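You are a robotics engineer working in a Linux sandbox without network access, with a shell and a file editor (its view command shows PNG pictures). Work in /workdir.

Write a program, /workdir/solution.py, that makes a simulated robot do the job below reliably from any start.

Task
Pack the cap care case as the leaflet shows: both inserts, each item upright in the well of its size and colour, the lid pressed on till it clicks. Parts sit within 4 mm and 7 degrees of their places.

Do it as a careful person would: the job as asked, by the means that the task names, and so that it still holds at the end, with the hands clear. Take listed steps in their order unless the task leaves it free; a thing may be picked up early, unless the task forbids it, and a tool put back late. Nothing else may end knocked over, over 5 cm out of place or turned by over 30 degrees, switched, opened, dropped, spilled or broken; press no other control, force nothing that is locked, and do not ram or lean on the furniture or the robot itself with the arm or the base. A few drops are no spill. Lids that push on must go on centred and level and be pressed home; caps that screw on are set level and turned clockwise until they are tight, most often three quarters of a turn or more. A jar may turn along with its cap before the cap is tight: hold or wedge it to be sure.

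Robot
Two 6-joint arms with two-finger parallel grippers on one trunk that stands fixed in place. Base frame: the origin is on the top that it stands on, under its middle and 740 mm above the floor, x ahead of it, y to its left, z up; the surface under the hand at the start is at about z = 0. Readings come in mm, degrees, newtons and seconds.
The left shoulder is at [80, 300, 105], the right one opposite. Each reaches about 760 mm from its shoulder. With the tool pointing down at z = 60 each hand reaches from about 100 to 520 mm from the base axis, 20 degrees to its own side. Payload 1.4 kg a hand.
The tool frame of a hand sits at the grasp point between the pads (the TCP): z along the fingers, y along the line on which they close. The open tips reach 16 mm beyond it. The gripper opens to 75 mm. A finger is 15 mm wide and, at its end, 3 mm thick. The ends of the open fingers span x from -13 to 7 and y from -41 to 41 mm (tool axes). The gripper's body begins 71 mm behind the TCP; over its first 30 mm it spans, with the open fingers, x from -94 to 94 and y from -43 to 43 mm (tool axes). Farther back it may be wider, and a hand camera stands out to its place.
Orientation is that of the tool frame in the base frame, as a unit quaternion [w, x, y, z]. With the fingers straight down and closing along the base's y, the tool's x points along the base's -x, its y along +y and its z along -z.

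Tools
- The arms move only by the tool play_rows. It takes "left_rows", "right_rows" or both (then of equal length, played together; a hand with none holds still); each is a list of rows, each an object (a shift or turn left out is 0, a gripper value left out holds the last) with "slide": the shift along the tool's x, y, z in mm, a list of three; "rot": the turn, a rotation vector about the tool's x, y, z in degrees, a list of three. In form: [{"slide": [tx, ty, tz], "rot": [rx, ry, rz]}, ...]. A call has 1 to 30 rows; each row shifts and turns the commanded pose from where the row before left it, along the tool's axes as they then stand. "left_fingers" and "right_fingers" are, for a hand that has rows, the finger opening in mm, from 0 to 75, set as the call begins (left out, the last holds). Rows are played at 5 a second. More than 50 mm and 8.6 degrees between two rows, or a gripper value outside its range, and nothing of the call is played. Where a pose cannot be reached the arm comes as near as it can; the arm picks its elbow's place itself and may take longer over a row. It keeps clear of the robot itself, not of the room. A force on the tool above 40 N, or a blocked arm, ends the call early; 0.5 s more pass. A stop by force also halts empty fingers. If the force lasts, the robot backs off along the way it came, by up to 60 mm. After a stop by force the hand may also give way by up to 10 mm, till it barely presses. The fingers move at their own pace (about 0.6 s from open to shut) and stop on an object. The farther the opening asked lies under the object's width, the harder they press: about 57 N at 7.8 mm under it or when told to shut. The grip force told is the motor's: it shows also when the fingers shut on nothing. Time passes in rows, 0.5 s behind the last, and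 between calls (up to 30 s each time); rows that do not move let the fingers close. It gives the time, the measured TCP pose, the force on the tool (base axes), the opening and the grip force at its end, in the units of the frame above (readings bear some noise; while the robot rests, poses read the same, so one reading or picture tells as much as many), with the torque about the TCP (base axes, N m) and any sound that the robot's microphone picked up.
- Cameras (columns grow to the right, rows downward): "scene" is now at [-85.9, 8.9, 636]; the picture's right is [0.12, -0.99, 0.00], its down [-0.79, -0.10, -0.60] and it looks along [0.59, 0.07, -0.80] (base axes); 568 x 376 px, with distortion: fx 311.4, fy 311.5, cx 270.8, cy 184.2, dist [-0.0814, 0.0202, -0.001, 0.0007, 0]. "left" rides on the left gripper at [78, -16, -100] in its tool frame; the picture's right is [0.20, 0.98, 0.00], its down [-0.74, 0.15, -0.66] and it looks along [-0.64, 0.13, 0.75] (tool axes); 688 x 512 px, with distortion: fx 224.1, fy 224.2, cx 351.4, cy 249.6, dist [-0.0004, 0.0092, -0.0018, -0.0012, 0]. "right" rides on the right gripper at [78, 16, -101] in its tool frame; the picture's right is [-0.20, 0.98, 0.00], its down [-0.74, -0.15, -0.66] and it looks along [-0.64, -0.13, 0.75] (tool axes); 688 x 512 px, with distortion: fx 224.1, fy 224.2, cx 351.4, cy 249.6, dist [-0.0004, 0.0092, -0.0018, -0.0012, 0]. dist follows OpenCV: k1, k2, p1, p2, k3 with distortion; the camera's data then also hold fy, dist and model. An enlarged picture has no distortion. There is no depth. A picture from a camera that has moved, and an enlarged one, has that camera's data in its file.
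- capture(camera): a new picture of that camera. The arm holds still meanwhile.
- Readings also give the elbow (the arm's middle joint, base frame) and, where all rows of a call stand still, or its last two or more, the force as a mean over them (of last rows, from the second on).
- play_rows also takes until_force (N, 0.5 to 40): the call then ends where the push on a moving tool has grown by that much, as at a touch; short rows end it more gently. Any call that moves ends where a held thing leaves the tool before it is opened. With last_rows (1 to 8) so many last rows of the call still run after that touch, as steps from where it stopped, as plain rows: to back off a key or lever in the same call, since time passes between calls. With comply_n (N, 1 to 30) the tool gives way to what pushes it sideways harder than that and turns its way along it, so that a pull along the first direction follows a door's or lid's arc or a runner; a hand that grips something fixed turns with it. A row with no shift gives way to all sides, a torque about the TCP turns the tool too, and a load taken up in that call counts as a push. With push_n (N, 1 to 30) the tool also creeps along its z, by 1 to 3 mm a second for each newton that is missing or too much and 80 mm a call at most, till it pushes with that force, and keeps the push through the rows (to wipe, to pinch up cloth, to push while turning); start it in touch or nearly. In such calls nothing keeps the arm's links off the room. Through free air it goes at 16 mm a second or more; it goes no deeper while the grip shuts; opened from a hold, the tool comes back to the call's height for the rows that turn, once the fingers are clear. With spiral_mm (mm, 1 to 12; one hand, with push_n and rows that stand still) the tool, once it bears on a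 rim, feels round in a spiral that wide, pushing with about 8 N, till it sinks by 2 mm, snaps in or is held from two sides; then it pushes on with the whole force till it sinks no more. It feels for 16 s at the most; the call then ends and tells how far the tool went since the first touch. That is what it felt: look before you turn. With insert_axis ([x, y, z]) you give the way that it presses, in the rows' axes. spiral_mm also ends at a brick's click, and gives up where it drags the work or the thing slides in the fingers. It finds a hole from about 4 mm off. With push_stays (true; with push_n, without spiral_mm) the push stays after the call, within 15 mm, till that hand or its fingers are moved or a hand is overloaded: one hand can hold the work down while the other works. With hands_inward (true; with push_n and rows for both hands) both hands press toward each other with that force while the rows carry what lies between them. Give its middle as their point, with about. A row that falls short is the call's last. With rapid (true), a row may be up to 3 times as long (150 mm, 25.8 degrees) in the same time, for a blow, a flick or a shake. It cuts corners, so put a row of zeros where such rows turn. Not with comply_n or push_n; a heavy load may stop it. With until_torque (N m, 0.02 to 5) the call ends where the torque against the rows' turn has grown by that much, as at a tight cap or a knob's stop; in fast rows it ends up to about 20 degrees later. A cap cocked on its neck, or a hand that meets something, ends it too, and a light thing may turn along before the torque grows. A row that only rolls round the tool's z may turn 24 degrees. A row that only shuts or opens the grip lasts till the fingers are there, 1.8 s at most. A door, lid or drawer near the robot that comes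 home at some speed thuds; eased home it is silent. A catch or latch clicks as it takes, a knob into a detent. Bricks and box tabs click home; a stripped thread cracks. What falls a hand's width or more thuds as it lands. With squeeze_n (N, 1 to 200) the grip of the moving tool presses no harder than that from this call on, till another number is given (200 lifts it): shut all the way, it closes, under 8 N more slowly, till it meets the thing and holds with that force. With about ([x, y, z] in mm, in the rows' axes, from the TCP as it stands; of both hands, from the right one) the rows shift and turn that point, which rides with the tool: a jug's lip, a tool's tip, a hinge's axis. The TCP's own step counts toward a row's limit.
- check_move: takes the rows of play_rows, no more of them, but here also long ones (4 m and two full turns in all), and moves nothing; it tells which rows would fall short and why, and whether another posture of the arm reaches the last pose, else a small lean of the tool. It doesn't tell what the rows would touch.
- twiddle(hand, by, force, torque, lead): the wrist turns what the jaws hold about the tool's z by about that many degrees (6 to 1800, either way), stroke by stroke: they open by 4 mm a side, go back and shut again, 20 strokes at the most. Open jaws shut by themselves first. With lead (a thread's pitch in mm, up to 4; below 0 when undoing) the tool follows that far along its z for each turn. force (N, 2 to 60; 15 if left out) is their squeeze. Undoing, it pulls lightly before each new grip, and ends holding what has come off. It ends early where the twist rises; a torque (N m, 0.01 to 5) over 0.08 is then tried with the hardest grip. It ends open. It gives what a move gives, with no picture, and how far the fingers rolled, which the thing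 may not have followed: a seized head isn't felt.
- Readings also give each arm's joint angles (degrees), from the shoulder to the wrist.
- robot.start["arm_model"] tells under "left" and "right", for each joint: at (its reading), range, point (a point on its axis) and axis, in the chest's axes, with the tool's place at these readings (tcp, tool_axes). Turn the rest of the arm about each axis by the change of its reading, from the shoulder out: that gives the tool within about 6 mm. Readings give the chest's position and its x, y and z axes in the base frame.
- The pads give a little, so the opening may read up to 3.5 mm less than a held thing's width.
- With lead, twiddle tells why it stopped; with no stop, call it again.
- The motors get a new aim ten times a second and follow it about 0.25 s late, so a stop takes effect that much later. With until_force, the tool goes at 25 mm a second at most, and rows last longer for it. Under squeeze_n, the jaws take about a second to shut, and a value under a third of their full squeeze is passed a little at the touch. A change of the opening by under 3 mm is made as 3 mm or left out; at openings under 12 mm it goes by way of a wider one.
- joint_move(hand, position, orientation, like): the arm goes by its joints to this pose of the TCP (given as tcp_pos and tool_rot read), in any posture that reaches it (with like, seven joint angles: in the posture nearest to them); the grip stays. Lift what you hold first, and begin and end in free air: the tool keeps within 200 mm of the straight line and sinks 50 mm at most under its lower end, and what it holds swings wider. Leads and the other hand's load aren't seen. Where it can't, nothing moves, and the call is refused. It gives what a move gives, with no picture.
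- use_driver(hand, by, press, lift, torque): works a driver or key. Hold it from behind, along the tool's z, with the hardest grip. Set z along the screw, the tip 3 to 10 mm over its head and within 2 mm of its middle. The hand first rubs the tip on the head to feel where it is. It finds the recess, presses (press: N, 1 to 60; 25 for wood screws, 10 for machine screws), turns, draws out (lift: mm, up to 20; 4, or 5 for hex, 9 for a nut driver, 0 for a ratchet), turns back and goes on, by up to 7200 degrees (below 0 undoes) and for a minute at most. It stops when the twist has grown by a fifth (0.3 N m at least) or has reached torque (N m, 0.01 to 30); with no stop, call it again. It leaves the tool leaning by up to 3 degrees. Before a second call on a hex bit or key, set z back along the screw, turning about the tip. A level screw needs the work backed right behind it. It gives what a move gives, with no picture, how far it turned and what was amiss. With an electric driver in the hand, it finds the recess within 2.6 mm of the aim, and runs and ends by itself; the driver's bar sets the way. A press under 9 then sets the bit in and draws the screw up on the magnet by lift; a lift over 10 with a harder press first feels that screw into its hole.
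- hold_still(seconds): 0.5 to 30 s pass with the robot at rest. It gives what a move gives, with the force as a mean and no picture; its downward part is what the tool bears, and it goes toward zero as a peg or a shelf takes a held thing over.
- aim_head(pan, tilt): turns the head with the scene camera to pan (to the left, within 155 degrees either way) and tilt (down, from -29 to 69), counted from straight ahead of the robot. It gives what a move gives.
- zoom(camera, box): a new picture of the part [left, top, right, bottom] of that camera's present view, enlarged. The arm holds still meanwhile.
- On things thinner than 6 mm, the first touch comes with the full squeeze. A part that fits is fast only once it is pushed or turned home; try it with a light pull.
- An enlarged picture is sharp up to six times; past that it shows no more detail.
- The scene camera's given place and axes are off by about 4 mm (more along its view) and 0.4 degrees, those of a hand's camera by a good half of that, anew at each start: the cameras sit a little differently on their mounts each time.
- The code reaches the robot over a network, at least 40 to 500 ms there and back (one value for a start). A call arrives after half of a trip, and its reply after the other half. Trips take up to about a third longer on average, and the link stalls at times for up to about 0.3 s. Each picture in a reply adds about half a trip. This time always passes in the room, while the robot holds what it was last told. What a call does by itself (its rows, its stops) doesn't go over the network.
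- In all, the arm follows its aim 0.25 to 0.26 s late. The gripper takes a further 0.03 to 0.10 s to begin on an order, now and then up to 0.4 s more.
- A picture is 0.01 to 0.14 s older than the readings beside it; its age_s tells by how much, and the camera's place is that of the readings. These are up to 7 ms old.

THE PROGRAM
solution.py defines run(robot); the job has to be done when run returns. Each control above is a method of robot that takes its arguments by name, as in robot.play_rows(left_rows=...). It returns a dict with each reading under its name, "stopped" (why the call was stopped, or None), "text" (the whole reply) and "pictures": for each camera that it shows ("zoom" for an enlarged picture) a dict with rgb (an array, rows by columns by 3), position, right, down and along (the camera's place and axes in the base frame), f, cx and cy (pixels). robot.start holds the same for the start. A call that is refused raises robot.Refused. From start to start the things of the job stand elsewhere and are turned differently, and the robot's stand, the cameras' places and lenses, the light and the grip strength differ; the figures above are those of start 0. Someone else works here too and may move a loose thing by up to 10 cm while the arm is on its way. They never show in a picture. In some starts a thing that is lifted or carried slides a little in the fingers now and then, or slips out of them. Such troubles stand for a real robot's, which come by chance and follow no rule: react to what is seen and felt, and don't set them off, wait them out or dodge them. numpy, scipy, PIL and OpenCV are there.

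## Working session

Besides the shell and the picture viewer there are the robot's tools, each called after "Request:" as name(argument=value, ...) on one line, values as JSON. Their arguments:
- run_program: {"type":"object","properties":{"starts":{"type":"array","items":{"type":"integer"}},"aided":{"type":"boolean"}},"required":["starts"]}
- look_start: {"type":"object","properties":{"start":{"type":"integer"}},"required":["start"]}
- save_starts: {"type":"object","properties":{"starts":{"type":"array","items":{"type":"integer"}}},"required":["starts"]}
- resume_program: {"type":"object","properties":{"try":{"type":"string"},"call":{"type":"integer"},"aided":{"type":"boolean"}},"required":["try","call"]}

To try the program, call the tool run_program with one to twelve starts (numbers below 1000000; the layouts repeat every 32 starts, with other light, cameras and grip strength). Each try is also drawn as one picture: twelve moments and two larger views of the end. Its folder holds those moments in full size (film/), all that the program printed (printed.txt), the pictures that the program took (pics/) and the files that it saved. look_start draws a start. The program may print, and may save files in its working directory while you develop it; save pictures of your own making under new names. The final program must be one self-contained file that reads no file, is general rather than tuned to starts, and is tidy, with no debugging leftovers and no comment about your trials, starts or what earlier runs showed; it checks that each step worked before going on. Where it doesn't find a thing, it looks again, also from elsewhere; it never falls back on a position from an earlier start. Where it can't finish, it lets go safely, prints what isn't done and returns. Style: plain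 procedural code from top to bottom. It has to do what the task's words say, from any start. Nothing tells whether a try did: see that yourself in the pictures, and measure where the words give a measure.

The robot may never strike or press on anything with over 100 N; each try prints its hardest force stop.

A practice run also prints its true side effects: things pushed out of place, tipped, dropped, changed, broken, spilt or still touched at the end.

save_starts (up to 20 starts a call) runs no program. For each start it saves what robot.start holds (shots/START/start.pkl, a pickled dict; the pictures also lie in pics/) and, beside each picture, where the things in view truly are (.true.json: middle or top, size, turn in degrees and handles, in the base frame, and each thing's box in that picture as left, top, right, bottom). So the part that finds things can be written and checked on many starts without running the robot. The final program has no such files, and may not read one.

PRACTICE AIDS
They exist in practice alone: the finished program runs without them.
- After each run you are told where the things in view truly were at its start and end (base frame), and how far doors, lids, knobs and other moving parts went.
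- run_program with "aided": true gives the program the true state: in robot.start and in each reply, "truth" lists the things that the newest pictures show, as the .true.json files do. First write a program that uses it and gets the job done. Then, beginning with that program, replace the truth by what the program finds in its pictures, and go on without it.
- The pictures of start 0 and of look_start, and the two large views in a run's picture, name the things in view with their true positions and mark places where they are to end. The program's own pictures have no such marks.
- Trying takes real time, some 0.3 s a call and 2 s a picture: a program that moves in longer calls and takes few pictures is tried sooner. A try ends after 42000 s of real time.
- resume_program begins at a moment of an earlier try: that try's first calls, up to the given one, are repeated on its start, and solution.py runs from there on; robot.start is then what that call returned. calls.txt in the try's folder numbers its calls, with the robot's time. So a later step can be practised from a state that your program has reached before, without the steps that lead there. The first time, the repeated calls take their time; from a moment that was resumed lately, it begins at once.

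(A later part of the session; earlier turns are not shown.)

```bash
cd /workdir && ls && wc -l src/*.py && cat src/10_base.py src/20_shapes.py
```

```text
a1.py
a2.pkl
a2.py
a3.py
build.sh
dv.py
dv2.py
e1.py
e2.py
e3.py
e4.py
e5.py
e6.py
e7.py
e8.py
exp_lib.py
g1.py
g2.py
g3.py
g4.py
g5.py
g6.py
g7.py
g8.py
h1.py
h2.py
h3.py
h4.py
h5.py
h6.py
h7.py
h8.py
kin.py
kin0.py
mont.py
pics
rp.py
runs
shots
sol.py
solution.py
spy.py
src
start0
sv.py
tab.py
trk.py
xl.py
  104 src/10_base.py
  263 src/20_shapes.py
  121 src/30_arm.py
  198 src/40_vision.py
  278 src/45_belief.py
  144 src/50_find.py
  130 src/55_clear.py
   54 src/60_move.py
  139 src/65_plan.py
   73 src/70_survey.py
 1504 total
"""Pack the cap care case: inserts, jars, bottles, rolls and blocks, pens, lid.

Lengths are in mm and angles in degrees; a pose is a 4x4 matrix in the base frame.
"""
import itertools
from types import SimpleNamespace

import cv2
import numpy as np
from scipy.sparse.csgraph import dijkstra
from scipy.spatial import ConvexHull
from scipy.spatial.transform import Rotation

# ---------------------------------------------------------------- poses


def spin(axis, angle):
    """Rotation matrices about axis 0, 1 or 2; the angle may be an array."""
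    angle = np.radians(angle)
    i, j = (axis + 1) % 3, (axis + 2) % 3
    rot = np.zeros(np.shape(angle) + (3, 3))
    rot[..., axis, axis] = 1
    rot[..., i, i] = rot[..., j, j] = np.cos(angle)
    rot[..., j, i] = np.sin(angle)
    rot[..., i, j] = -np.sin(angle)
    return rot


def pose(place=(0, 0, 0), rot=np.eye(3)):
    place, rot = np.asarray(place, float), np.asarray(rot, float)
    out = np.zeros(np.broadcast_shapes(place.shape[:-1], rot.shape[:-2]) + (4, 4))
    out[..., :3, :3] = rot
    out[..., :3, 3] = place
    out[..., 3, 3] = 1
    return out


def standing(x, y, yaw=0.0, z=0.0):
    return pose(np.stack(np.broadcast_arrays(x, y, z), -1), spin(2, yaw))


def inverse(frame):
    rot = np.swapaxes(frame[..., :3, :3], -1, -2)
    return pose(-(rot @ frame[..., :3, 3:])[..., 0], rot)


def carry(frame, points):
    """Points (n by 3) taken through one pose or through each of many."""
    return np.asarray(points, float) @ np.swapaxes(frame[..., :3, :3], -1, -2) + frame[..., None, :3, 3]


def nudge(step):
    """The pose of a shift and a rotation vector (six numbers)."""
    step = np.asarray(step, float)
    rot = Rotation.from_rotvec(step[..., 3:].reshape(-1, 3), degrees=True).as_matrix()
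    return pose(step[..., :3], rot.reshape(step.shape[:-1] + (3, 3)))


def step_of(frame):
    return np.concatenate([frame[..., :3, 3], Rotation.from_matrix(frame[..., :3, :3]).as_rotvec(degrees=True)], -1)


def adjoint(frame):
    """Turns a small step in the frame's own axes into the same step in the outer axes."""
    rot = frame[:3, :3]
    out = np.zeros((6, 6))
    out[:3, :3] = out[3:, 3:] = rot
    out[:3, 3:] = np.radians(np.cross(frame[:3, 3], rot.T).T)
    return out


def lifted(frame, height):
    return pose([0, 0, height]) @ frame


def yaw_of(frame):
    return np.degrees(np.arctan2(frame[..., 1, 0], frame[..., 0, 0]))


def lean_of(frame):
    return np.degrees(np.arccos(np.clip(frame[..., 2, 2], -1, 1)))


def wrap(angle, period=360.0):
    return (angle + period / 2) % period - period / 2


def norm(vector):
    return np.linalg.norm(vector, axis=-1)


def unit(vector):
    return vector / np.maximum(norm(vector), 1e-9)[..., None]


def box_planes(low, high):
    return np.c_[np.vstack([np.eye(3), -np.eye(3)]), np.r_[high, np.negative(low)]]


def moved_planes(frame, planes):
    normals = planes[:, :3] @ frame[:3, :3].T
    return np.c_[normals, planes[:, 3] + normals @ frame[:3, 3]]


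# ---------------------------------------------------------------- what the things look like

COLOURS = {
    'wood': (170, 135, 90), 'orange': (225, 115, 48), 'green': (88, 140, 82), 'blue': (75, 108, 170),
    'purple': (130, 80, 150), 'pink': (230, 130, 145), 'yellow': (235, 190, 58), 'teal': (52, 147, 142),
    'black': (52, 50, 48), 'red': (220, 68, 57), 'tan': (210, 170, 112), 'white': (240, 226, 203),
    'cream': (245, 220, 175), 'brown': (128, 85, 54), 'grey': (150, 145, 138), 'slate': (118, 116, 114),
    'felt': (64, 98, 67), 'navy': (62, 72, 98), 'hole': (30, 16, 8), 'dark': (36, 33, 30), 'rack': (185, 140, 85),
    'paper': (185, 165, 140), 'print': (72, 72, 56),
}
SIDE_LIGHT = np.array([0.6, 0.54, 0.48])
UP = np.array([0.0, 0.0, 1.0])
INSERT_TOP, CASE_FLOOR, CASE_TOP, LID_TOP, LID_SEAT, RACK_TOP = 20.0, 2.0, 32.0, 70.0, 18.0, 24.0
BAYS = {'grey insert': -74.5, 'green insert': 74.5}
RIM = 4.2

# name: insert, x and y of the well, half sizes (a radius where the second is 0), colour, form
ITEMS = {
    'balm jar': ('grey insert', 42.1, 61.1, 19, 0, 'purple', 'jar'),
    'paste jar': ('grey insert', 42.1, 0, 19, 0, 'pink', 'jar'),
    'wax jar': ('grey insert', 42.1, -61.1, 19, 0, 'yellow', 'jar'),
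    'proofer bottle': ('grey insert', -42.1, 61.1, 15, 0, 'orange', 'bottle'),
    'rinse bottle': ('grey insert', -42.1, 0, 15, 0, 'green', 'bottle'),
    'wash bottle': ('grey insert', -42.1, -61.1, 15, 0, 'blue', 'bottle'),
    'lint refill': ('green insert', 51.5, 61.1, 17, 0, 'white', 'roll'),
    'stain soap': ('green insert', 51.5, 0, 11, 23, 'cream', 'block'),
    'felt brush': ('green insert', 51.5, -61.1, 11, 23, 'brown', 'brush'),
    'sweatband tape': ('green insert', 0.3, 61.1, 20, 0, 'tan', 'roll'),
    'suede eraser': ('green insert', 0.3, -61.1, 9, 18, 'grey', 'block'),
    'teal fabric pen': ('green insert', -50.5, 68.5, 7, 0, 'teal', 'pen'),
    'purple fabric pen': ('green insert', -50.5, 22.8, 7, 0, 'purple', 'pen'),
    'black fabric pen': ('green insert', -50.5, -22.8, 7, 0, 'black', 'pen'),
    'red fabric pen': ('green insert', -50.5, -68.5, 7, 0, 'red', 'pen'),
}
D = dict(jar_h=44, bot_h=77.5, cap_r=10.3, cap_z=63, cap_rho=1.5, sh_z=57.7, sh_rho=5, lab0=23, lab1=49, bot_r=15.1,
         jar_r=19, jar_rho=2.5, jar_w0=5.1, jar_w1=27, jar_w2=30.6, pen_r=6.9, pen_z=46.2, pen_rho=2,
         hole=10, roll_rho=1.4, block_rho=1.5, br_z=21.3, br_rho=6, br_in=1,
         lip_a=149, lip_b=94, in_a=148, in_b=93, base_a=152.8, base_b=97.4, base_z=17.8, floor=2, div=2, div_z=16,
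         lid_a=152.8, lid_b=97.4, lid_rho=1, lid_z=70.5, h_a=45, h_b=10, h_rho=3.5, rack_a=90, rack_b=20, rack_z=24, ins_z=20,
         ins_a=72, ins_b=92, ins_sx=0, ins_sy=0, g_in=1, g_out=5.2)


def contour(a, b, spacing, inset=0.0):
    """Points and outward normals round a circle (b = 0) or a rectangle, short of its corners by inset."""
    if b == 0:
        turn = np.linspace(0, 2 * np.pi, max(16, round(2 * np.pi * round(a) / spacing)), endpoint=False)
        normals = np.stack([np.cos(turn), np.sin(turn), 0 * turn], -1)
        return a * normals, normals
    points, normals = [], []
    for side, (out, half) in enumerate([(a, b), (b, a)] * 2):
        count = max(2, round(2 * round(half) / spacing))
        along = ((np.arange(count) + 0.5) / count * 2 - 1) * (half - inset)
        rot = spin(2, 90 * side)
        points.append(np.stack([out + 0 * along, along, 0 * along], -1) @ rot.T)
        normals.append(np.tile(rot[:, 0], (count, 1)))
    return np.vstack(points), np.vstack(normals)


def tone(colour, light=1.0):
    return np.log(np.array(COLOURS[colour], float) * light + 20)


def add_edge(shape, points, face, other, across=None, radius=0.0, colours=None, weight=1.0):
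    """An edge between two faces, or a change of colour on one face in the direction across."""
    face, other = np.broadcast_to(face, points.shape), np.broadcast_to(other, points.shape)
    across = unit(face + other) if across is None else np.broadcast_to(across, points.shape)
    along = unit(np.cross(face, across))
    contrast = unit(tone(colours[1]) - tone(colours[0])) if colours else np.zeros(3)
    rest = np.tile([*contrast, radius, weight], (len(points), 1))
    shape['edges'].append(np.hstack([points, along, across, face, other, rest]))


def add_spots(shape, points, normals, colour):
    normals = np.broadcast_to(normals, points.shape)
    shape['spots'].append(np.hstack([points, normals, tone(colour, np.where(normals[:, 2:] > 0.5, 1.0, SIDE_LIGHT))]))


def add_solid(shape, a, b, low, high, x=0.0, y=0.0):
    """An upright prism as the planes that bound it: a normal and an offset each."""
    sides = 16 if b == 0 else 4
    normals = np.vstack([spin(2, np.arange(sides) * 360 / sides)[:, :, 0], UP, -UP])
    reach = [a] * sides if b == 0 else [a, b, a, b]
    shape['solids'].append(np.c_[normals, normals @ [x, y, 0] + [*reach, high, -low]])


def add_part(shape, a, b, low, high, radius, spacing, foot=True, crease=0.3):
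    """A cylinder or box with rounded edges; its foot is left out where it stands on another part."""
    add_solid(shape, a, b, low, high)
    points, normals = contour(a - radius, b and b - radius, spacing, 1.0)
    add_edge(shape, points + (high - radius) * UP, UP, normals, radius=radius, weight=crease)
    if foot:
        add_edge(shape, points + (low + radius) * UP, -UP, normals, radius=radius, weight=crease)
    heights = np.linspace(low + radius + 1, high - radius - 1, max(2, round((high - low) / spacing)))
    if b == 0:
        shape['flanks'].append((a, heights))
    for sx, sy in itertools.product((-1, 1), (-1, 1)) if b else ():
        corner = np.array([sx * (a - radius), sy * (b - radius), 0])
        add_edge(shape, corner + heights[:, None] * UP, [sx, 0, 0], [0, sy, 0], radius=radius, weight=crease)


def add_band(shape, a, b, heights, colour):
    points, normals = contour(a, b, 9, 3)
    for height in heights:
        add_spots(shape, points + height * UP, normals, colour)


def add_stripe(shape, radius, height, below, above):
    points, normals = contour(radius, 0, 2.5)
    add_edge(shape, points + height * UP, normals, normals, UP, colours=(below, above))


def add_top(shape, a, b, height, colour, spacing=5):
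    add_spots(shape, contour(a, b, spacing)[0] + height * UP, UP, colour)


def new_shape(a, b, height, period, patch):
    """period: the turn after which it looks the same; patch: height, half sizes and colour of its top."""
    return dict(a=a, b=b, height=height, period=period, patch=patch, edges=[], flanks=[], spots=[], solids=[], clear=0,
                shrink=1.2, middle=height / 2 * UP, extent=norm([a, b, height / 2]))


def item_shape(a, b, colour, form):
    height = {'jar': D['jar_h'], 'bottle': D['bot_h'], 'pen': 80, 'roll': 60 if colour == 'white' else 42}.get(form, 44)
    shape = new_shape(a, b, height, 180 if b else 0, (height, a, b, colour))
    if form == 'jar':
        add_part(shape, D['jar_r'], 0, 0, height, D['jar_rho'], 2.5)
        add_top(shape, 13, 0, height, colour)
        add_band(shape, a, 0, (10, 36), colour)
        for level, colours in ((D['jar_w0'], ('white', colour)), (D['jar_w1'], (colour, 'white')), (D['jar_w2'], ('white', colour))):
            add_stripe(shape, a, level, *colours)
    elif form == 'bottle':
        shape['patch'] = (height, 11, 0, colour)
        add_part(shape, D['bot_r'], 0, 0, D['sh_z'], D['sh_rho'], 2.5, foot=False, crease=0)
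        points, normals = contour(a - 1.5, 0, 2.5)
        add_edge(shape, points + 1.5 * UP, -UP, normals, radius=1.5, weight=0)
        add_part(shape, D['cap_r'], 0, D['cap_z'], height, D['cap_rho'], 2.5, foot=False)
        add_top(shape, 6, 0, height, colour)
        add_band(shape, 11, 0, (69,), colour)
        add_band(shape, a, 0, (12, 51), colour)
        add_band(shape, a, 0, (25, 43), 'white')
        add_stripe(shape, a, D['lab0'], colour, 'white')
        add_stripe(shape, a, D['lab1'], 'white', colour)
    elif form == 'pen':
        add_part(shape, D['pen_r'], 0, 0, height, D['pen_rho'], 2.0, crease=0)
        add_top(shape, 2, 0, height, colour)
        add_band(shape, a, 0, (56, 70), colour)
        add_band(shape, a, 0, (12, 30, 40), 'white')
        add_stripe(shape, a, D['pen_z'], 'white', colour)
    elif form == 'roll':
        shape['patch'] = (height, 9, 0, 'hole')
        add_part(shape, a, 0, 0, height, D['roll_rho'], 2.5)
        points, normals = contour(D['hole'], 0, 2.0)
        add_edge(shape, points + height * UP, UP, UP, normals, colours=('hole', colour))
        add_top(shape, 5, 0, height, 'hole')
        add_top(shape, a / 2 + 5.5, 0, height, colour, 4)
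        add_band(shape, a, 0, (15, height - 12), colour)
    elif form == 'block':
        add_part(shape, a, b, 0, height, D['block_rho'], 2.5, crease=0.5)
        add_top(shape, a / 2, b - 5, height, colour)
        add_band(shape, a, b, (12, 38), colour)
    else:
        shape['shrink'] = 2.0
        add_part(shape, a, b, D['br_z'], height, D['br_rho'], 2.5, foot=False, crease=0)
        add_part(shape, a - D['br_in'], b - D['br_in'], 0, D['br_z'], 2.0, 4.0, crease=0)
        add_top(shape, a / 2, b - 6, height, colour)
        add_band(shape, a, b, (33,), colour)
        add_band(shape, a - 1, b - 1, (10,), 'dark')
    return shape


def insert_shape(name, body):
    top = D['ins_z']
    shape = new_shape(72, 92, 42, 360, (top, 72, 92, body))
    add_part(shape, D['ins_a'], D['ins_b'], 0, top, 0.0, 9.0)
    add_solid(shape, 6, 16, top, 42)
    for insert, x, y, a, b, colour, _ in ITEMS.values():
        if insert != name:
            continue
        x, y = x * (1 + D['ins_sx'] / 50), y * (1 + D['ins_sy'] / 60)
        for grow, colours in ((D['g_in'], ('dark', colour)), (D['g_out'], (colour, body))):
            points, normals = contour(a + grow, b and b + grow, 4.0, 1.0)
            inside = np.abs(points[:, 0] + x) < 71
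            add_edge(shape, points[inside] + [x, y, top], UP, UP, normals[inside], colours=colours)
        points = contour(a + 1 + RIM / 2, b and b + 1 + RIM / 2, 10)[0]
        add_spots(shape, points + [x, y, top], UP, colour)
    for x, y in itertools.product((-20, -68), range(-80, 81, 16)):
        add_spots(shape, np.array([[x + 3.0 * (x > -30 and body == 'slate') - 12 * (x > -30 and body == 'felt'), y, top]]), UP, body)
    return shape


def case_shape():
    shape = new_shape(154, 99, CASE_TOP, 180, (CASE_TOP / 2, 154, 99, 'navy'))
    shape['shrink'] = 0.45
    lip_a, lip_b, in_a, in_b, base_z, floor = (D[k] for k in ('lip_a', 'lip_b', 'in_a', 'in_b', 'base_z', 'floor'))
    for sign in (-1, 1):
        add_solid(shape, 1, 95, 0, CASE_TOP, x=sign * 149)
        add_solid(shape, 150, 1, 0, CASE_TOP, y=sign * 94)
        add_solid(shape, 2.25, 97.5, 0, base_z, x=sign * 150.25)
        add_solid(shape, 152.5, 2.25, 0, base_z, y=sign * 95.25)
    add_solid(shape, D['div'], in_b, 0, D['div_z'])
    points, normals = contour(D['base_a'], D['base_b'], 7, 8)
    add_edge(shape, points, -UP, normals, weight=0)
    add_edge(shape, points + base_z * UP, UP, normals, weight=0.3)
    points, normals = contour(lip_a, lip_b, 6, 4)
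    for sign in (-1, 1):
        add_edge(shape, points + (CASE_TOP - 0.6) * UP, UP, sign * normals, radius=0.6, weight=0)
    points, normals = contour(in_a, in_b, 9, 6)
    add_edge(shape, points + floor * UP, UP, UP, normals, weight=0.3)
    points, normals = contour(D['div'], 90, 7)
    sides = normals[:, 0] ** 2 > 0.5
    add_edge(shape, points[sides] + D['div_z'] * UP, UP, normals[sides], weight=0)
    for x in (-120, -75, -30, 30, 75, 120):
        add_spots(shape, np.array([[x, y, floor] for y in (-70, -25, 25, 70)], float), UP, 'navy')
    return shape


def lid_shape():
    shape = new_shape(154, 99, 94, 180, (94, 45, 10, 'navy'))
    shape['clear'] = 1
    add_part(shape, D['lid_a'], D['lid_b'], 0, D['lid_z'], D['lid_rho'], 6.0, crease=0.5)
    add_part(shape, D['h_a'], D['h_b'], D['lid_z'], 94, D['h_rho'], 2.5, crease=0)
    add_top(shape, 34, 3, 94, 'navy')
    add_band(shape, D['h_a'], D['h_b'], (86,), 'navy')
    return shape


def rack_shape():
    shape = new_shape(90, 20, RACK_TOP, 180, None)
    add_part(shape, D['rack_a'], D['rack_b'], 0, D['rack_z'], 0.0, 5.0, crease=1.0)
    add_top(shape, 85, 15, RACK_TOP, 'rack', 15)
    return shape


def leaflet_shape():
    """A board that leans back; its own origin lies under the dark picture at its lower right."""
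    board = pose([-23.5, 100, 0], spin(1, -60))
    shape = new_shape(130, 310, 257, 360, (40, 22, 52, 'print'))
    face = board[:3, 2]
    shape['solids'].append(moved_planes(board, box_planes((-3, -210, -12), (297, 210, 0))))
    points, normals = contour(148.5, 210, 12, 4)
    low = points[:, 0] < 0
    add_edge(shape, carry(board, points[low] + [148.5, 0, 0]), face, face, normals[low] @ board[:3, :3].T, weight=0.5)
    points, normals = contour(34.2, 53.5, 5, 2)
    add_edge(shape, carry(board, points + [46.3, -101, 0]), face, face, normals @ board[:3, :3].T, colours=('print', 'paper'))
    for x, y in itertools.product((25, 47, 69), (-140, -115, -85, -60)):
        add_spots(shape, carry(board, [[x, y, 0]]), UP, 'print')
    for x, y in itertools.product((20, 45, 70), (-185, -25, 25, 180)):
        add_spots(shape, carry(board, [[x, y, 0]]), UP, 'paper')
    return shape


def make_shapes():
    shapes = {name: item_shape(*row[3:]) for name, row in ITEMS.items()}
    shapes.update({'grey insert': insert_shape('grey insert', 'slate'), 'green insert': insert_shape('green insert', 'felt'),
                   'care case': case_shape(), 'case lid': lid_shape(), 'pen rack': rack_shape(), 'leaflet': leaflet_shape()})
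    for shape in shapes.values():
        shape['edges'], shape['spots'] = np.vstack(shape['edges']), np.vstack(shape['spots'])
    return shapes


SHAPES = make_shapes()
```

```bash
cd /workdir && cat src/30_arm.py src/55_clear.py src/60_move.py src/65_plan.py
```

```text
# ---------------------------------------------------------------- the arms

HANDS = {'left': -1, 'right': 1}
LOW = np.array([-148.0, -88, 2, -88, 2, -118])
HIGH = np.array([173.0, 118, 175, 88, 178, 118])
WRIST_TO_TCP = np.array([44.0, 0.0, 166.3])
DOWN = np.diag([-1.0, 1.0, -1.0])
UPPER_ARM, FOREARM, FOREARM_CRANK = 264.0, np.hypot(245, 60), np.arctan2(60, 245)


def arm_base(hand):
    return np.array([60.0, -300.0 * HANDS[hand], 105.0])


def links(hand, joints):
    """The poses of the five links and of the tool, for one set of joint angles or for many."""
    side, q = HANDS[hand], np.moveaxis(np.asarray(joints, float), -1, 0)
    turret = pose(arm_base(hand), spin(2, side * q[0]))
    upper = turret @ pose([20, 0, 0], spin(1, q[1]))
    fore = upper @ pose([0, 0, UPPER_ARM], spin(1, q[2] - 90))
    wrist = fore @ pose([245, 0, 60], spin(1, q[3] - 90))
    neck = wrist @ pose([0, 0, -74], DOWN @ spin(0, side * (q[4] - 90)))
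    return turret, upper, fore, wrist, neck, neck @ pose(rot=spin(2, side * q[5])) @ pose(WRIST_TO_TCP)


def tool_of(hand, joints):
    return links(hand, joints)[-1]


def joints_of(hand, tool):
    """The joint angles for tool poses; out of reach, the elbow's angle falls under its limit."""
    side, rot = HANDS[hand], tool[..., :3, :3]
    centre = tool[..., :3, 3] - rot @ WRIST_TO_TCP - arm_base(hand)
    swing = np.degrees(np.arctan2(centre[..., 1], centre[..., 0]))
    rot = spin(2, -swing) @ rot
    lean = np.degrees(np.arcsin(np.clip(-rot[..., 1, 2], -1, 1)))
    pitch = np.degrees(np.arctan2(-rot[..., 0, 2], -rot[..., 2, 2]))
    rest = np.swapaxes(spin(1, pitch) @ DOWN @ spin(0, lean), -1, -2) @ rot
    out = norm(centre[..., :2]) - 20 + 74 * np.sin(np.radians(pitch))
    up = centre[..., 2] + 74 * np.cos(np.radians(pitch))
    cosine = (out ** 2 + up ** 2 - UPPER_ARM ** 2 - FOREARM ** 2) / (2 * UPPER_ARM * FOREARM)
    bend = np.arccos(np.clip(cosine, -1, 1))
    shoulder = np.degrees(np.arctan2(out, up) - np.arctan2(FOREARM * np.sin(bend), UPPER_ARM + FOREARM * np.cos(bend)))
    elbow = np.degrees(bend + FOREARM_CRANK)
    return np.stack([side * swing, shoulder, np.where(cosine > 1, -100 * cosine, elbow),
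                     wrap(pitch + 180 - shoulder - elbow), 90 + side * lean, side * yaw_of(rest)], -1)


def slack(joints):
    """How many degrees the joints stay short of their limits and the elbow short of straight."""
    return np.minimum(joints - np.maximum(LOW, [-148, -88, 24, -88, 12, -118]), np.minimum(HIGH, [173, 118, 175, 88, 168, 118]) - joints).min(-1)


def grip_turn(yaw, tilt):
    """The tool's axes: fingers down and closing across yaw, then tilted toward yaw about the line they close on."""
    return spin(2, yaw) @ spin(1, -np.asarray(tilt, float)) @ DOWN


def tool_read(reply, hand):
    w, x, y, z = reply[hand + '_tool_rot']
    return pose(reply[hand + '_tcp_pos'], Rotation.from_quat([x, y, z, w]).as_matrix())


def joint_line(hand, start, goal, length=40.0, angle=7.0):
    """Joint angles from start to goal, in steps that move the tool by that length and angle at most."""
    tools = tool_of(hand, np.linspace(start, goal, 25))
    steps = step_of(inverse(tools[:-1]) @ tools[1:])
    count = 24 * max(norm(steps[:, :3]).max() / length, norm(steps[:, 3:]).max() / angle)
    return np.linspace(start, goal, int(count) + 2)[1:]


def gravity(hand, joints):
    """The torque (N m) that the arm's own weight puts on joints 2 to 5."""
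    turret, upper, fore, wrist, neck, tool = links(hand, joints)
    pivots = [frame[..., :3, 3] for frame in (upper, fore, wrist, neck)]
    centres = [(a + b) / 2 for a, b in zip(pivots, pivots[1:])] + [carry(tool, [[-38, 0, -90]])[..., 0, :]]
    axes = [turret[..., :3, 1]] * 3 + [HANDS[hand] * neck[..., :3, 0]]
    torques = []
    for j in range(4):
        lever = sum(mass * (centre - pivots[j]) for mass, centre in zip((1.4, 1.0, 0.8, 0.6)[j:], centres[j:]))
        torques.append(0.00981 * (lever[..., 0] * axes[j][..., 1] - lever[..., 1] * axes[j][..., 0]))
    return np.stack(torques, -1)


def ball_row(start, end, radius, count):
    return np.c_[np.linspace(start, end, count), np.full(count, radius)]


# The finger from tip to root: z in the tool's axes, x of its back edge, thickness. Its front edge is at x = 7.
FINGER = np.array([[11, -6, 3], [4, -11, 4], [-4, -18, 6], [-12, -25, 7.5], [-20, -32, 9], [-30, -42, 12],
                   [-40, -52, 16], [-50, -68, 21], [-60, -95, 26], [-72, -95, 30]], float)
FINGER_POINTS = np.array([(x, y, z) for z, back, thick in FINGER for y in (0, thick)
                          for x in np.linspace(back, 7, int((7 - back) / (9 if z > -35 else 14)) + 2)])
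FINGER_PLANES = np.unique(ConvexHull(FINGER_POINTS).equations.round(4), axis=0) * [1, 1, 1, -1]
PALM_BALLS = np.vstack([ball_row((-85, y, -85), (-4, y, -85), 15, 6) for y in (-36, -12, 12, 36)]
                       + [ball_row((-44, 0, -166), (-44, 0, -115), 34, 3)])
LINK_BALLS = [np.zeros((0, 4)), ball_row((0, 0, 120), (0, 0, 264), 42, 5), ball_row((30, 0, 50), (245, 0, 60), 40, 7),
              ball_row((0, 0, -35), (0, 0, -74), 42, 2), np.zeros((0, 4))]
LINK_BOXES = [(0, box_planes((-34, -34, -105), (34, 34, -35))), (0, box_planes((-20, -42, -40), (50, 42, 30))),
              (1, box_planes((-22, -28, 0), (22, 28, 240))), (2, box_planes((-40, -40, -32), (32, 40, 60))),
              (2, box_planes((0, -25, 38), (275, 25, 85))), (3, box_planes((-35, -35, -105), (35, 35, 0))),
              (4, box_planes((-30, -30, 0), (30, 30, 70)))]
TURRETS = [box_planes(arm_base(hand) - (55, 55, 105), arm_base(hand) + 55) for hand in HANDS]
STAND = [box_planes((-45, -45, 0), (45, 45, 60)), box_planes((-120, -25, 0), (10, 25, 200)),
         box_planes((22, 198, -5), (98, 402, 8)), box_planes((22, -402, -5), (98, -198, 8))]


def hand_balls(hand, opening):
    """The gripper and its camera as balls (x, y, z, radius) in the tool's axes."""
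    finger = np.c_[FINGER_POINTS + [0, opening / 2, 0], np.zeros(len(FINGER_POINTS))]
    lens = (84, 16 * HANDS[hand], -107)
    return np.vstack([finger, finger * [1, -1, 1, 1], PALM_BALLS, [[*lens, 21]], ball_row((-10, 0, -150), lens, 9, 7)])


def hand_solids(opening):
    """The fingers and the palm as solids in the tool's axes."""
    finger = FINGER_PLANES + np.outer(FINGER_PLANES[:, 1], [0, 0, 0, opening / 2])
    half = max(50, opening / 2 + 30)
    return [finger, finger * [1, -1, 1, 1], box_planes((-100, -half, -101), (11, half, -70))]


# ---------------------------------------------------------------- keeping clear

PARK = np.array([0.0, -35, 80, 20, 90, 0])
CRUISE = np.array([0.0, -10, 80, 78, 90, 0])
WIDE_BERTH = 22.0


def other_hand(hand):
    return 'left' if hand == 'right' else 'right'


def bounded(planes):
    """A solid with the middle and the half sizes of a box round it."""
    centre = np.linalg.lstsq(planes[:, :3], planes[:, 3], rcond=None)[0]
    reach = planes[:, 3] - planes[:, :3] @ centre
    return planes, centre, np.minimum(0.5 * reach @ np.abs(planes[:, :3]), 1.75 * reach.max())


def obstacles(job, hand, without=()):
    """All that a hand has to keep clear of, with the other arm parked."""
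    other = other_hand(hand)
    frames = links(other, PARK)
    solids = [moved_planes(frames[link], box) for link, box in LINK_BOXES]
    solids += STAND + job.walls + solids_of(job, set(job.frames) - set(without))
    return [bounded(planes) for planes in solids]


def gaps_of(points, radii, solids, enough=40.0):
    """For each set of balls: the narrowest gap between them and the solids, up to what is enough."""
    flat, sizes = points.reshape(-1, 3), np.broadcast_to(radii, points.shape[:-1]).ravel()
    gaps = np.full(len(flat), enough)
    if len(flat):
        low, high = flat.min(0) - sizes.max() - enough, flat.max(0) + sizes.max() + enough
        for planes, centre, half in solids:
            if (centre + half > low).all() and (centre - half < high).all():
                near = np.flatnonzero(flat[:, 2] - sizes < centre[2] + half[2] + enough)
                for axis in (1, 0):
                    near = near[np.abs(flat[near, axis] - centre[axis]) - sizes[near] < half[axis] + enough]
                gaps[near] = np.minimum(gaps[near], (planes[:, :3] @ flat[near].T - planes[:, 3:]).max(0) - sizes[near])
    return gaps.reshape(points.shape[:-1]).min(-1)


def clearance(job, hand, joints, balls, solids):
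    """The narrowest gap round an arm, and round the balls that ride with its tool, for many sets of joint angles."""
    frames = true_links(job, hand, joints)
    groups = [(frames[-1], balls)] + list(zip(frames, LINK_BALLS))
    points = np.concatenate([carry(frame, group[:, :3]) for frame, group in groups], -2)
    radii = np.concatenate([group[:, 3] for _, group in groups])
    gaps = np.minimum(gaps_of(points, radii, solids), (points[..., 2] - radii).min(-1))
    for link, box in LINK_BOXES[:3]:
        local = carry(inverse(frames[link]) @ frames[-1], balls[:, :3])
        gaps = np.minimum(gaps, gaps_of(local, balls[:, 3], [bounded(box)], 50.0) - 10)
    return gaps


def body_balls(name):
    """A thing's outside as balls in its own axes."""
    shape = SHAPES[name]
    if name in ITEMS:
        ring = contour(shape['a'], shape['b'], 8)[0]
        points = np.vstack([ring + z * UP for z in np.linspace(0, shape['height'], 7)] + [np.zeros((1, 3))])
        return np.c_[points, np.zeros(len(points))]
    a, b, top = (72, 92, INSERT_TOP) if name in BAYS else (153, 97.5, LID_TOP)
    points = [contour(a, b, 9)[0] + z * UP for z in np.linspace(0, top, 2 + int(top / 30))]
    points.append([(x, y, z) for x in (-a, a) for y in (-b, b) for z in (0, top)])
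    points.append([(x, y, 0 if name in BAYS else top - 2) for x in np.arange(12 - a, a, 12) for y in np.arange(12 - b, b, 12)][::1 if name in BAYS else 5])
    points = np.vstack(points)
    return np.c_[points, np.zeros(len(points))]


def loaded_balls(hand, opening, name, grip):
    """The hand and a thing that it holds with the tool posed so in the thing's axes."""
    body = body_balls(name)
    return np.vstack([hand_balls(hand, opening), np.c_[carry(inverse(grip), body[:, :3]), body[:, 3]]])


def workable(hand, joints):
    """Degrees to spare in the joints; none where the wrist would come back over the arm's base."""
    wrist = carry(inverse(links(hand, joints)[0]) @ links(hand, joints)[4], np.zeros((1, 3)))[..., 0, 0]
    return np.minimum(slack(joints), wrist - 50)


def route(job, hand, start, goal, balls, solids):
    """Joint angles to pass on a free way from start to goal, the goal included; None if none is found."""
    random = np.random.default_rng(len(job.packed))
    ends = np.array([start, goal])
    marks = np.array([[0, 0, 0], [84, 0, -107], [-95, 0, -70], [0, 60, 0]])
    end_gaps, end_places = clearance(job, hand, ends, balls, solids), tool_of(hand, ends)[:, :3, 3]

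    def passable(joints, berth):
        away = norm(tool_of(hand, joints)[:, None, :3, 3] - end_places)
        wanted = np.minimum(berth, (np.minimum(end_gaps, 0.8 * end_gaps) - 0.5 + berth / 120 * away).min(1))
        return (clearance(job, hand, joints, balls, solids) >= wanted) & (workable(hand, joints) > min(2, workable(hand, ends).min() - 1))

    for berth, count in ((WIDE_BERTH, 30), (WIDE_BERTH / 2, 120), (WIDE_BERTH / 4, 300)):
        nodes = [ends]
        for end in ends:
            tool = tool_of(hand, end)
            nodes.append(joints_of(hand, pose(np.outer((20, 40, 70, 100), UP)) @ tool))
            nodes.append(joints_of(hand, tool @ pose(np.outer((-25, -50, -90), UP))))
            high = np.r_[end[0], CRUISE[1:5], end[5]]
            nodes.append(np.linspace(end, high, 5)[1:])
            toward = end + (high - end) * random.uniform(0, 1, (count, 1)) ** 2
            nodes.append(toward + random.normal(size=(count, 6)) * [14, 14, 16, 22, 14, 25] * random.uniform(0.1, 1.2, (count, 1)))
        between = np.linspace(start, goal, count)
        between[:, 1:5] += (CRUISE + random.normal(size=(count, 6)) * 14 - between)[:, 1:5] * random.uniform(0.3, 1.2, (count, 1))
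        nodes = np.vstack(nodes + [between])
        nodes = nodes[(np.arange(len(nodes)) < 2) | passable(nodes, berth)]
        places = carry(tool_of(hand, nodes), marks)
        lengths = np.maximum(norm(places[:, None] - places).max(-1), 2.5 * np.abs(nodes[:, None] - nodes).max(-1))
        costs, tried = lengths + 40, set()
        while len(tried) < 5 * count:
            before = dijkstra(costs, indices=0, return_predecessors=True)[1]
            if before[1] < 0:
                break
            way = [1]
            while way[0]:
                way.insert(0, before[way[0]])
            for i, j in zip(way, way[1:]):
                if (i, j) not in tried:
                    tried.add((i, j))
                    line = np.linspace(nodes[i], nodes[j], int(lengths[i, j] / max(berth / 2, 7)) + 3)[1:-1]
                    if not (passable(line[::4], berth).all() and passable(line, berth).all()):
                        costs[i, j] = costs[j, i] = 0
                        break
            else:
                return nodes[way[1:]]
    return None


# ---------------------------------------------------------------- moving


def take_reply(job, reply):
    job.reply = reply
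    for hand in HANDS:
        note_joints(job, hand, tool_read(reply, hand))
        job.openings[hand] = reply[hand + '_opening']


def play(job, hand, aims, **options):
    """Command the tool through these poses; false if the robot stopped on the way."""
    if 'fingers' in options:
        options[hand + '_fingers'] = float(np.clip(options.pop('fingers'), 0, 75))
    for first in range(0, len(aims), 30):
        part = np.array([job.aims[hand], *aims[first:first + 30]])
        rows = [dict(slide=step[:3].tolist(), rot=step[3:].tolist()) for step in step_of(inverse(part[:-1]) @ part[1:])]
        take_reply(job, job.robot.play_rows(**{hand + '_rows': rows}, **options))
        job.aims[hand] = part[-1]
        miss = step_of(inverse(part[-1]) @ tool_read(job.reply, hand))
        if job.reply['stopped'] or norm(miss[:3]) > 25 or norm(miss[3:]) > 10:
            job.aims[hand] = tool_read(job.reply, hand)
            return False
    return True


def follow(job, hand, waypoints, **options):
    """Go by the joints through these joint angles, slowing down at each."""
    aims, last = [], joints_of(hand, job.aims[hand])
    for joints in waypoints:
        count = len(joint_line(hand, last, joints)) + 2
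        shares = np.cumsum(np.r_[0.35, 0.7, np.ones(max(count - 3, 0)), 0.7, 0.25])
        aims += list(tool_of(hand, last + np.outer(shares / shares[-1], joints - last)))
        last = joints
    return play(job, hand, aims, **options)


def held_balls(job, hand, opening):
    for name in job.frames:
        if job.parents[name] == hand:
            return loaded_balls(hand, opening, name, inverse(where(job, name)) @ true_tool(job, hand)), [name]
    return hand_balls(hand, opening), []


def travel(job, hand, goal, **options):
    """Take an arm along a free way to these joint angles, with the other one parked."""
    other = other_hand(hand)
    if np.abs(job.joints[other] - PARK).max() > 6 and np.abs(goal - PARK).max() > 0 and not travel(job, other, PARK):
        return False
    balls, held = held_balls(job, hand, max(job.openings[hand], options.get('fingers', 0)))
    way = route(job, hand, job.joints[hand], goal, balls, obstacles(job, hand, held))
    return way is not None and follow(job, hand, way, **options)


# ---------------------------------------------------------------- choosing grips

TIP = 11.0
TILTS = (-30, -15, 0, 8, 16, 24, 31, 38, 44, 50)
BACK_OFF = pose([0, 0, -55])
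NEVER = 1e3


def grips_of(name):
    """Tool poses in a thing's axes, by turn that leaves the thing alike and by kind; each kind's width and cost."""
    shape = SHAPES[name]
    if name in BAYS:
        holds = [(yaw, INSERT_TOP, 0, 12, 0.0) for yaw in (90, 270)] + [(yaw, INSERT_TOP, 0, 32, 0.8) for yaw in (0, 180)]
    elif name == 'case lid':
        holds = [(0, LID_TOP, shift, 20, abs(shift) / 15) for shift in (0, -15, 15)]
    elif shape['b']:
        holds = [(90, INSERT_TOP, 0, 2 * shape['a'], 0.0), (0, INSERT_TOP, 0, 2 * shape['b'], 0.8)]
    elif ITEMS[name][6] == 'bottle':
        holds = [(0, 30, 0, 30, 0.0), (0, 55, 0, 20.6, 0.8)]
    else:
        holds = [(0, max(INSERT_TOP, shape['height'] - 32), 0, 2 * shape['a'], 0.0)]
    kinds, widths, costs = [], [], []
    for (yaw, level, shift, width, cost), tilt in itertools.product(holds, TILTS):
        turn = grip_turn(yaw, tilt)
        kinds.append(pose([shift, 0, level + 3.5 - (FINGER_POINTS @ turn[2]).min()], turn))
        widths.append(width)
        costs.append(cost + ((tilt - 5) / 35) ** 2)
    turns = standing(0, 0, np.arange(0, 360, shape['period'] or 15))
    return SimpleNamespace(poses=turns[:, None] @ np.array(kinds), widths=np.array(widths), costs=np.array(costs))


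def rise_of(job, name, frame, solids):
    """How far a thing has to go straight up from this pose to be free of what stands round it."""
    body, rises = body_balls(name), np.array([18.0, 30, 40, 52, 64, 76, 95])
    gaps = gaps_of(carry(pose(np.outer(rises, UP)) @ frame, body[:, :3]), body[:, 3], solids, 7.5)
    return rises[np.argmax(gaps - rises / 200)]


def strain(job, hand, tools, rise):
    """The joint angles at tool poses, on the way back from them and above them, and how awkward these are."""
    joints = joints_for(job, hand, np.array([tools, tools @ BACK_OFF / 2 + tools / 2, tools @ BACK_OFF, lifted(tools, rise)]))
    spare = workable(hand, joints).min(0)
    costs = np.maximum(12 - spare, 0) / 5 + (joints[0, ..., 5] / 110) ** 2 + ((joints[0, ..., 4] - 90) / 50) ** 2
    return joints, np.where((spare > 2) & (np.abs(tools[..., 2, 1]) < 0.2), costs, NEVER)


def station(job, hand, name, grips, frame, kinds=True):
    """What it costs to take a thing, or to let it go, at this pose: for each kind of grip, at its best turn."""
    solids = obstacles(job, hand, [name])
    itself = [bounded(moved_planes(frame, planes)) for planes in SHAPES[name]['solids']]
    rise, tools = rise_of(job, name, frame, solids), frame @ grips.poses
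    joints, costs = strain(job, hand, tools, rise)
    costs = np.where(kinds, costs, NEVER)
    for width in set(grips.widths):
        for stage in range(4):
            pick = (costs < NEVER) & (grips.widths == width)
            if pick.any():
                balls = hand_balls(hand, width + 13 * (stage < 3))
                costs[pick] += NEVER * (clearance(job, hand, joints[stage, pick], balls, solids + itself * (stage < 3)) < 1.5)
        pick = (costs < NEVER) & (grips.widths == width)
        if pick.any():
            room = clearance(job, hand, joints_for(job, hand, lifted(tools[pick], 6)), hand_balls(hand, width + 13), solids)
            costs[pick] += np.maximum(9.5 - room, 0) / 3
    return SimpleNamespace(hand=hand, frame=frame, rise=rise, costs=costs.min(0), turns=costs.argmin(0))


def place_of(name):
    """What a thing is to end on, and its pose there."""
    if name in ITEMS:
        return ITEMS[name][0], standing(*ITEMS[name][1:3])
    return 'care case', standing(BAYS[name], 0, 0, CASE_FLOOR) if name in BAYS else standing(0, 0, 0, LID_SEAT)


def best_leg(job, name, grips, pairs, parent):
    """The cheapest way to carry a thing between a pair of stations for which a route is found."""
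    options = [(grips.costs[kind] + take.costs[kind] + put.costs[kind], kind, take, put)
               for take, put in pairs for kind in range(len(grips.costs))]
    for cost, kind, take, put in sorted(options, key=lambda option: option[0])[:4]:
        if cost >= NEVER:
            break
        hand, grip, width = take.hand, grips.poses[take.turns[kind], kind], grips.widths[kind]
        target = put.frame @ grips.poses[put.turns[kind], kind] @ inverse(grip)
        ends = joints_for(job, hand, np.array([lifted(take.frame, take.rise), lifted(target, put.rise)]) @ grip)
        if route(job, hand, *ends, loaded_balls(hand, width, name, grip), obstacles(job, hand, [name])) is not None:
            return SimpleNamespace(name=name, hand=hand, grip=grip, width=width, lift=take.rise, rise=put.rise, parent=parent,
                                   target=inverse(where(job, parent)) @ target, cost=cost)
    return None


def free_places(job, name):
    """Upright poses on the bare table with room round the thing, and how much room."""
    shape, grid = SHAPES[name], table_grid(10)
    size = int(min(shape['a'], shape['b'] or shape['a']) / 5) + 3
    clean = cv2.erode(np.float32(job.bare > -0.5), np.ones((size, size), np.uint8), borderValue=0) > 0
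    x, y, _ = grid[::3, ::3][clean[::3, ::3]].T
    yaws = np.arange(0, shape['period'] or 1, 15 if name in LARGE else 30)
    frames = standing(x[:, None], y[:, None], yaws).reshape(-1, 4, 4)
    frames = frames[np.minimum(*[norm(frames[:, :3, 3] - arm_base(hand)) for hand in HANDS]) < 600]
    solids = obstacles(job, 'left', [name]) + [bounded(box) for box in TURRETS]
    case = moved_planes(where(job, 'care case'), box_planes((-153, -98, 0), (153, 98, CASE_TOP)))
    solids = [bounded(np.where(planes[:, 2:3] ** 2 > 0.99, [0, 0, 0, 200] + planes * [1, 1, 1, 0], planes)) if centre[2] < 100 else (planes, centre, half)
              for planes, centre, half in solids + [bounded(case)]]
    outline = np.vstack([contour(shape['a'] * part, shape['b'] * part, 14)[0] for part in ((1, 0.7, 0.4, 0.1) if name in LARGE else (1,))])
    room = gaps_of(carry(frames, outline + 10 * UP), 0.0, solids, 60.0)
    return frames[room > 8], room[room > 8]


def plan(job, name):
    """The next leg of a thing's way to its place: straight there if it can be, else to where it can be taken anew."""
    grips, (parent, local) = grips_of(name), place_of(name)
    takes = [station(job, hand, name, grips, where(job, name)) for hand in HANDS]
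    puts = [station(job, hand, name, grips, where(job, parent) @ local) for hand in HANDS]
    leg = best_leg(job, name, grips, zip(takes, puts), parent)
    if leg or min(min(end.costs.min() for end in ends) for ends in (takes, puts)) >= NEVER:
        return leg
    frames, room = free_places(job, name)
    hopes = []
    for ends in (takes, puts):
        hope = np.full(len(frames), NEVER)
        for end in ends:
            kinds = np.argsort(end.costs + grips.costs)[:min(8, (end.costs < NEVER).sum())]
            if len(kinds):
                costs = strain(job, end.hand, frames[:, None, None] @ grips.poses[::1 + len(grips.poses) // 12, kinds], 18)[1].min(1)
                hope = np.minimum(hope, (costs + end.costs[kinds] + grips.costs[kinds]).min(1))
        hopes.append(hope)
    hope = hopes[0] + hopes[1] + 20 / room
    for _ in range(25):
        if not len(hope) or hope.min() >= NEVER:
            break
        frame = frames[np.argmin(hope)]
        hope[(norm(frames[:, :3, 3] - frame[:3, 3]) < 45) & (np.abs(wrap(yaw_of(frames) - yaw_of(frame))) < 20)] = NEVER
        if any(station(job, put.hand, name, grips, frame, put.costs < NEVER).costs.min() < NEVER for put in puts):
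            pairs = [(take, station(job, take.hand, name, grips, frame, take.costs < NEVER)) for take in takes]
            leg = best_leg(job, name, grips, pairs, None)
            if leg:
                return leg
    return None
```

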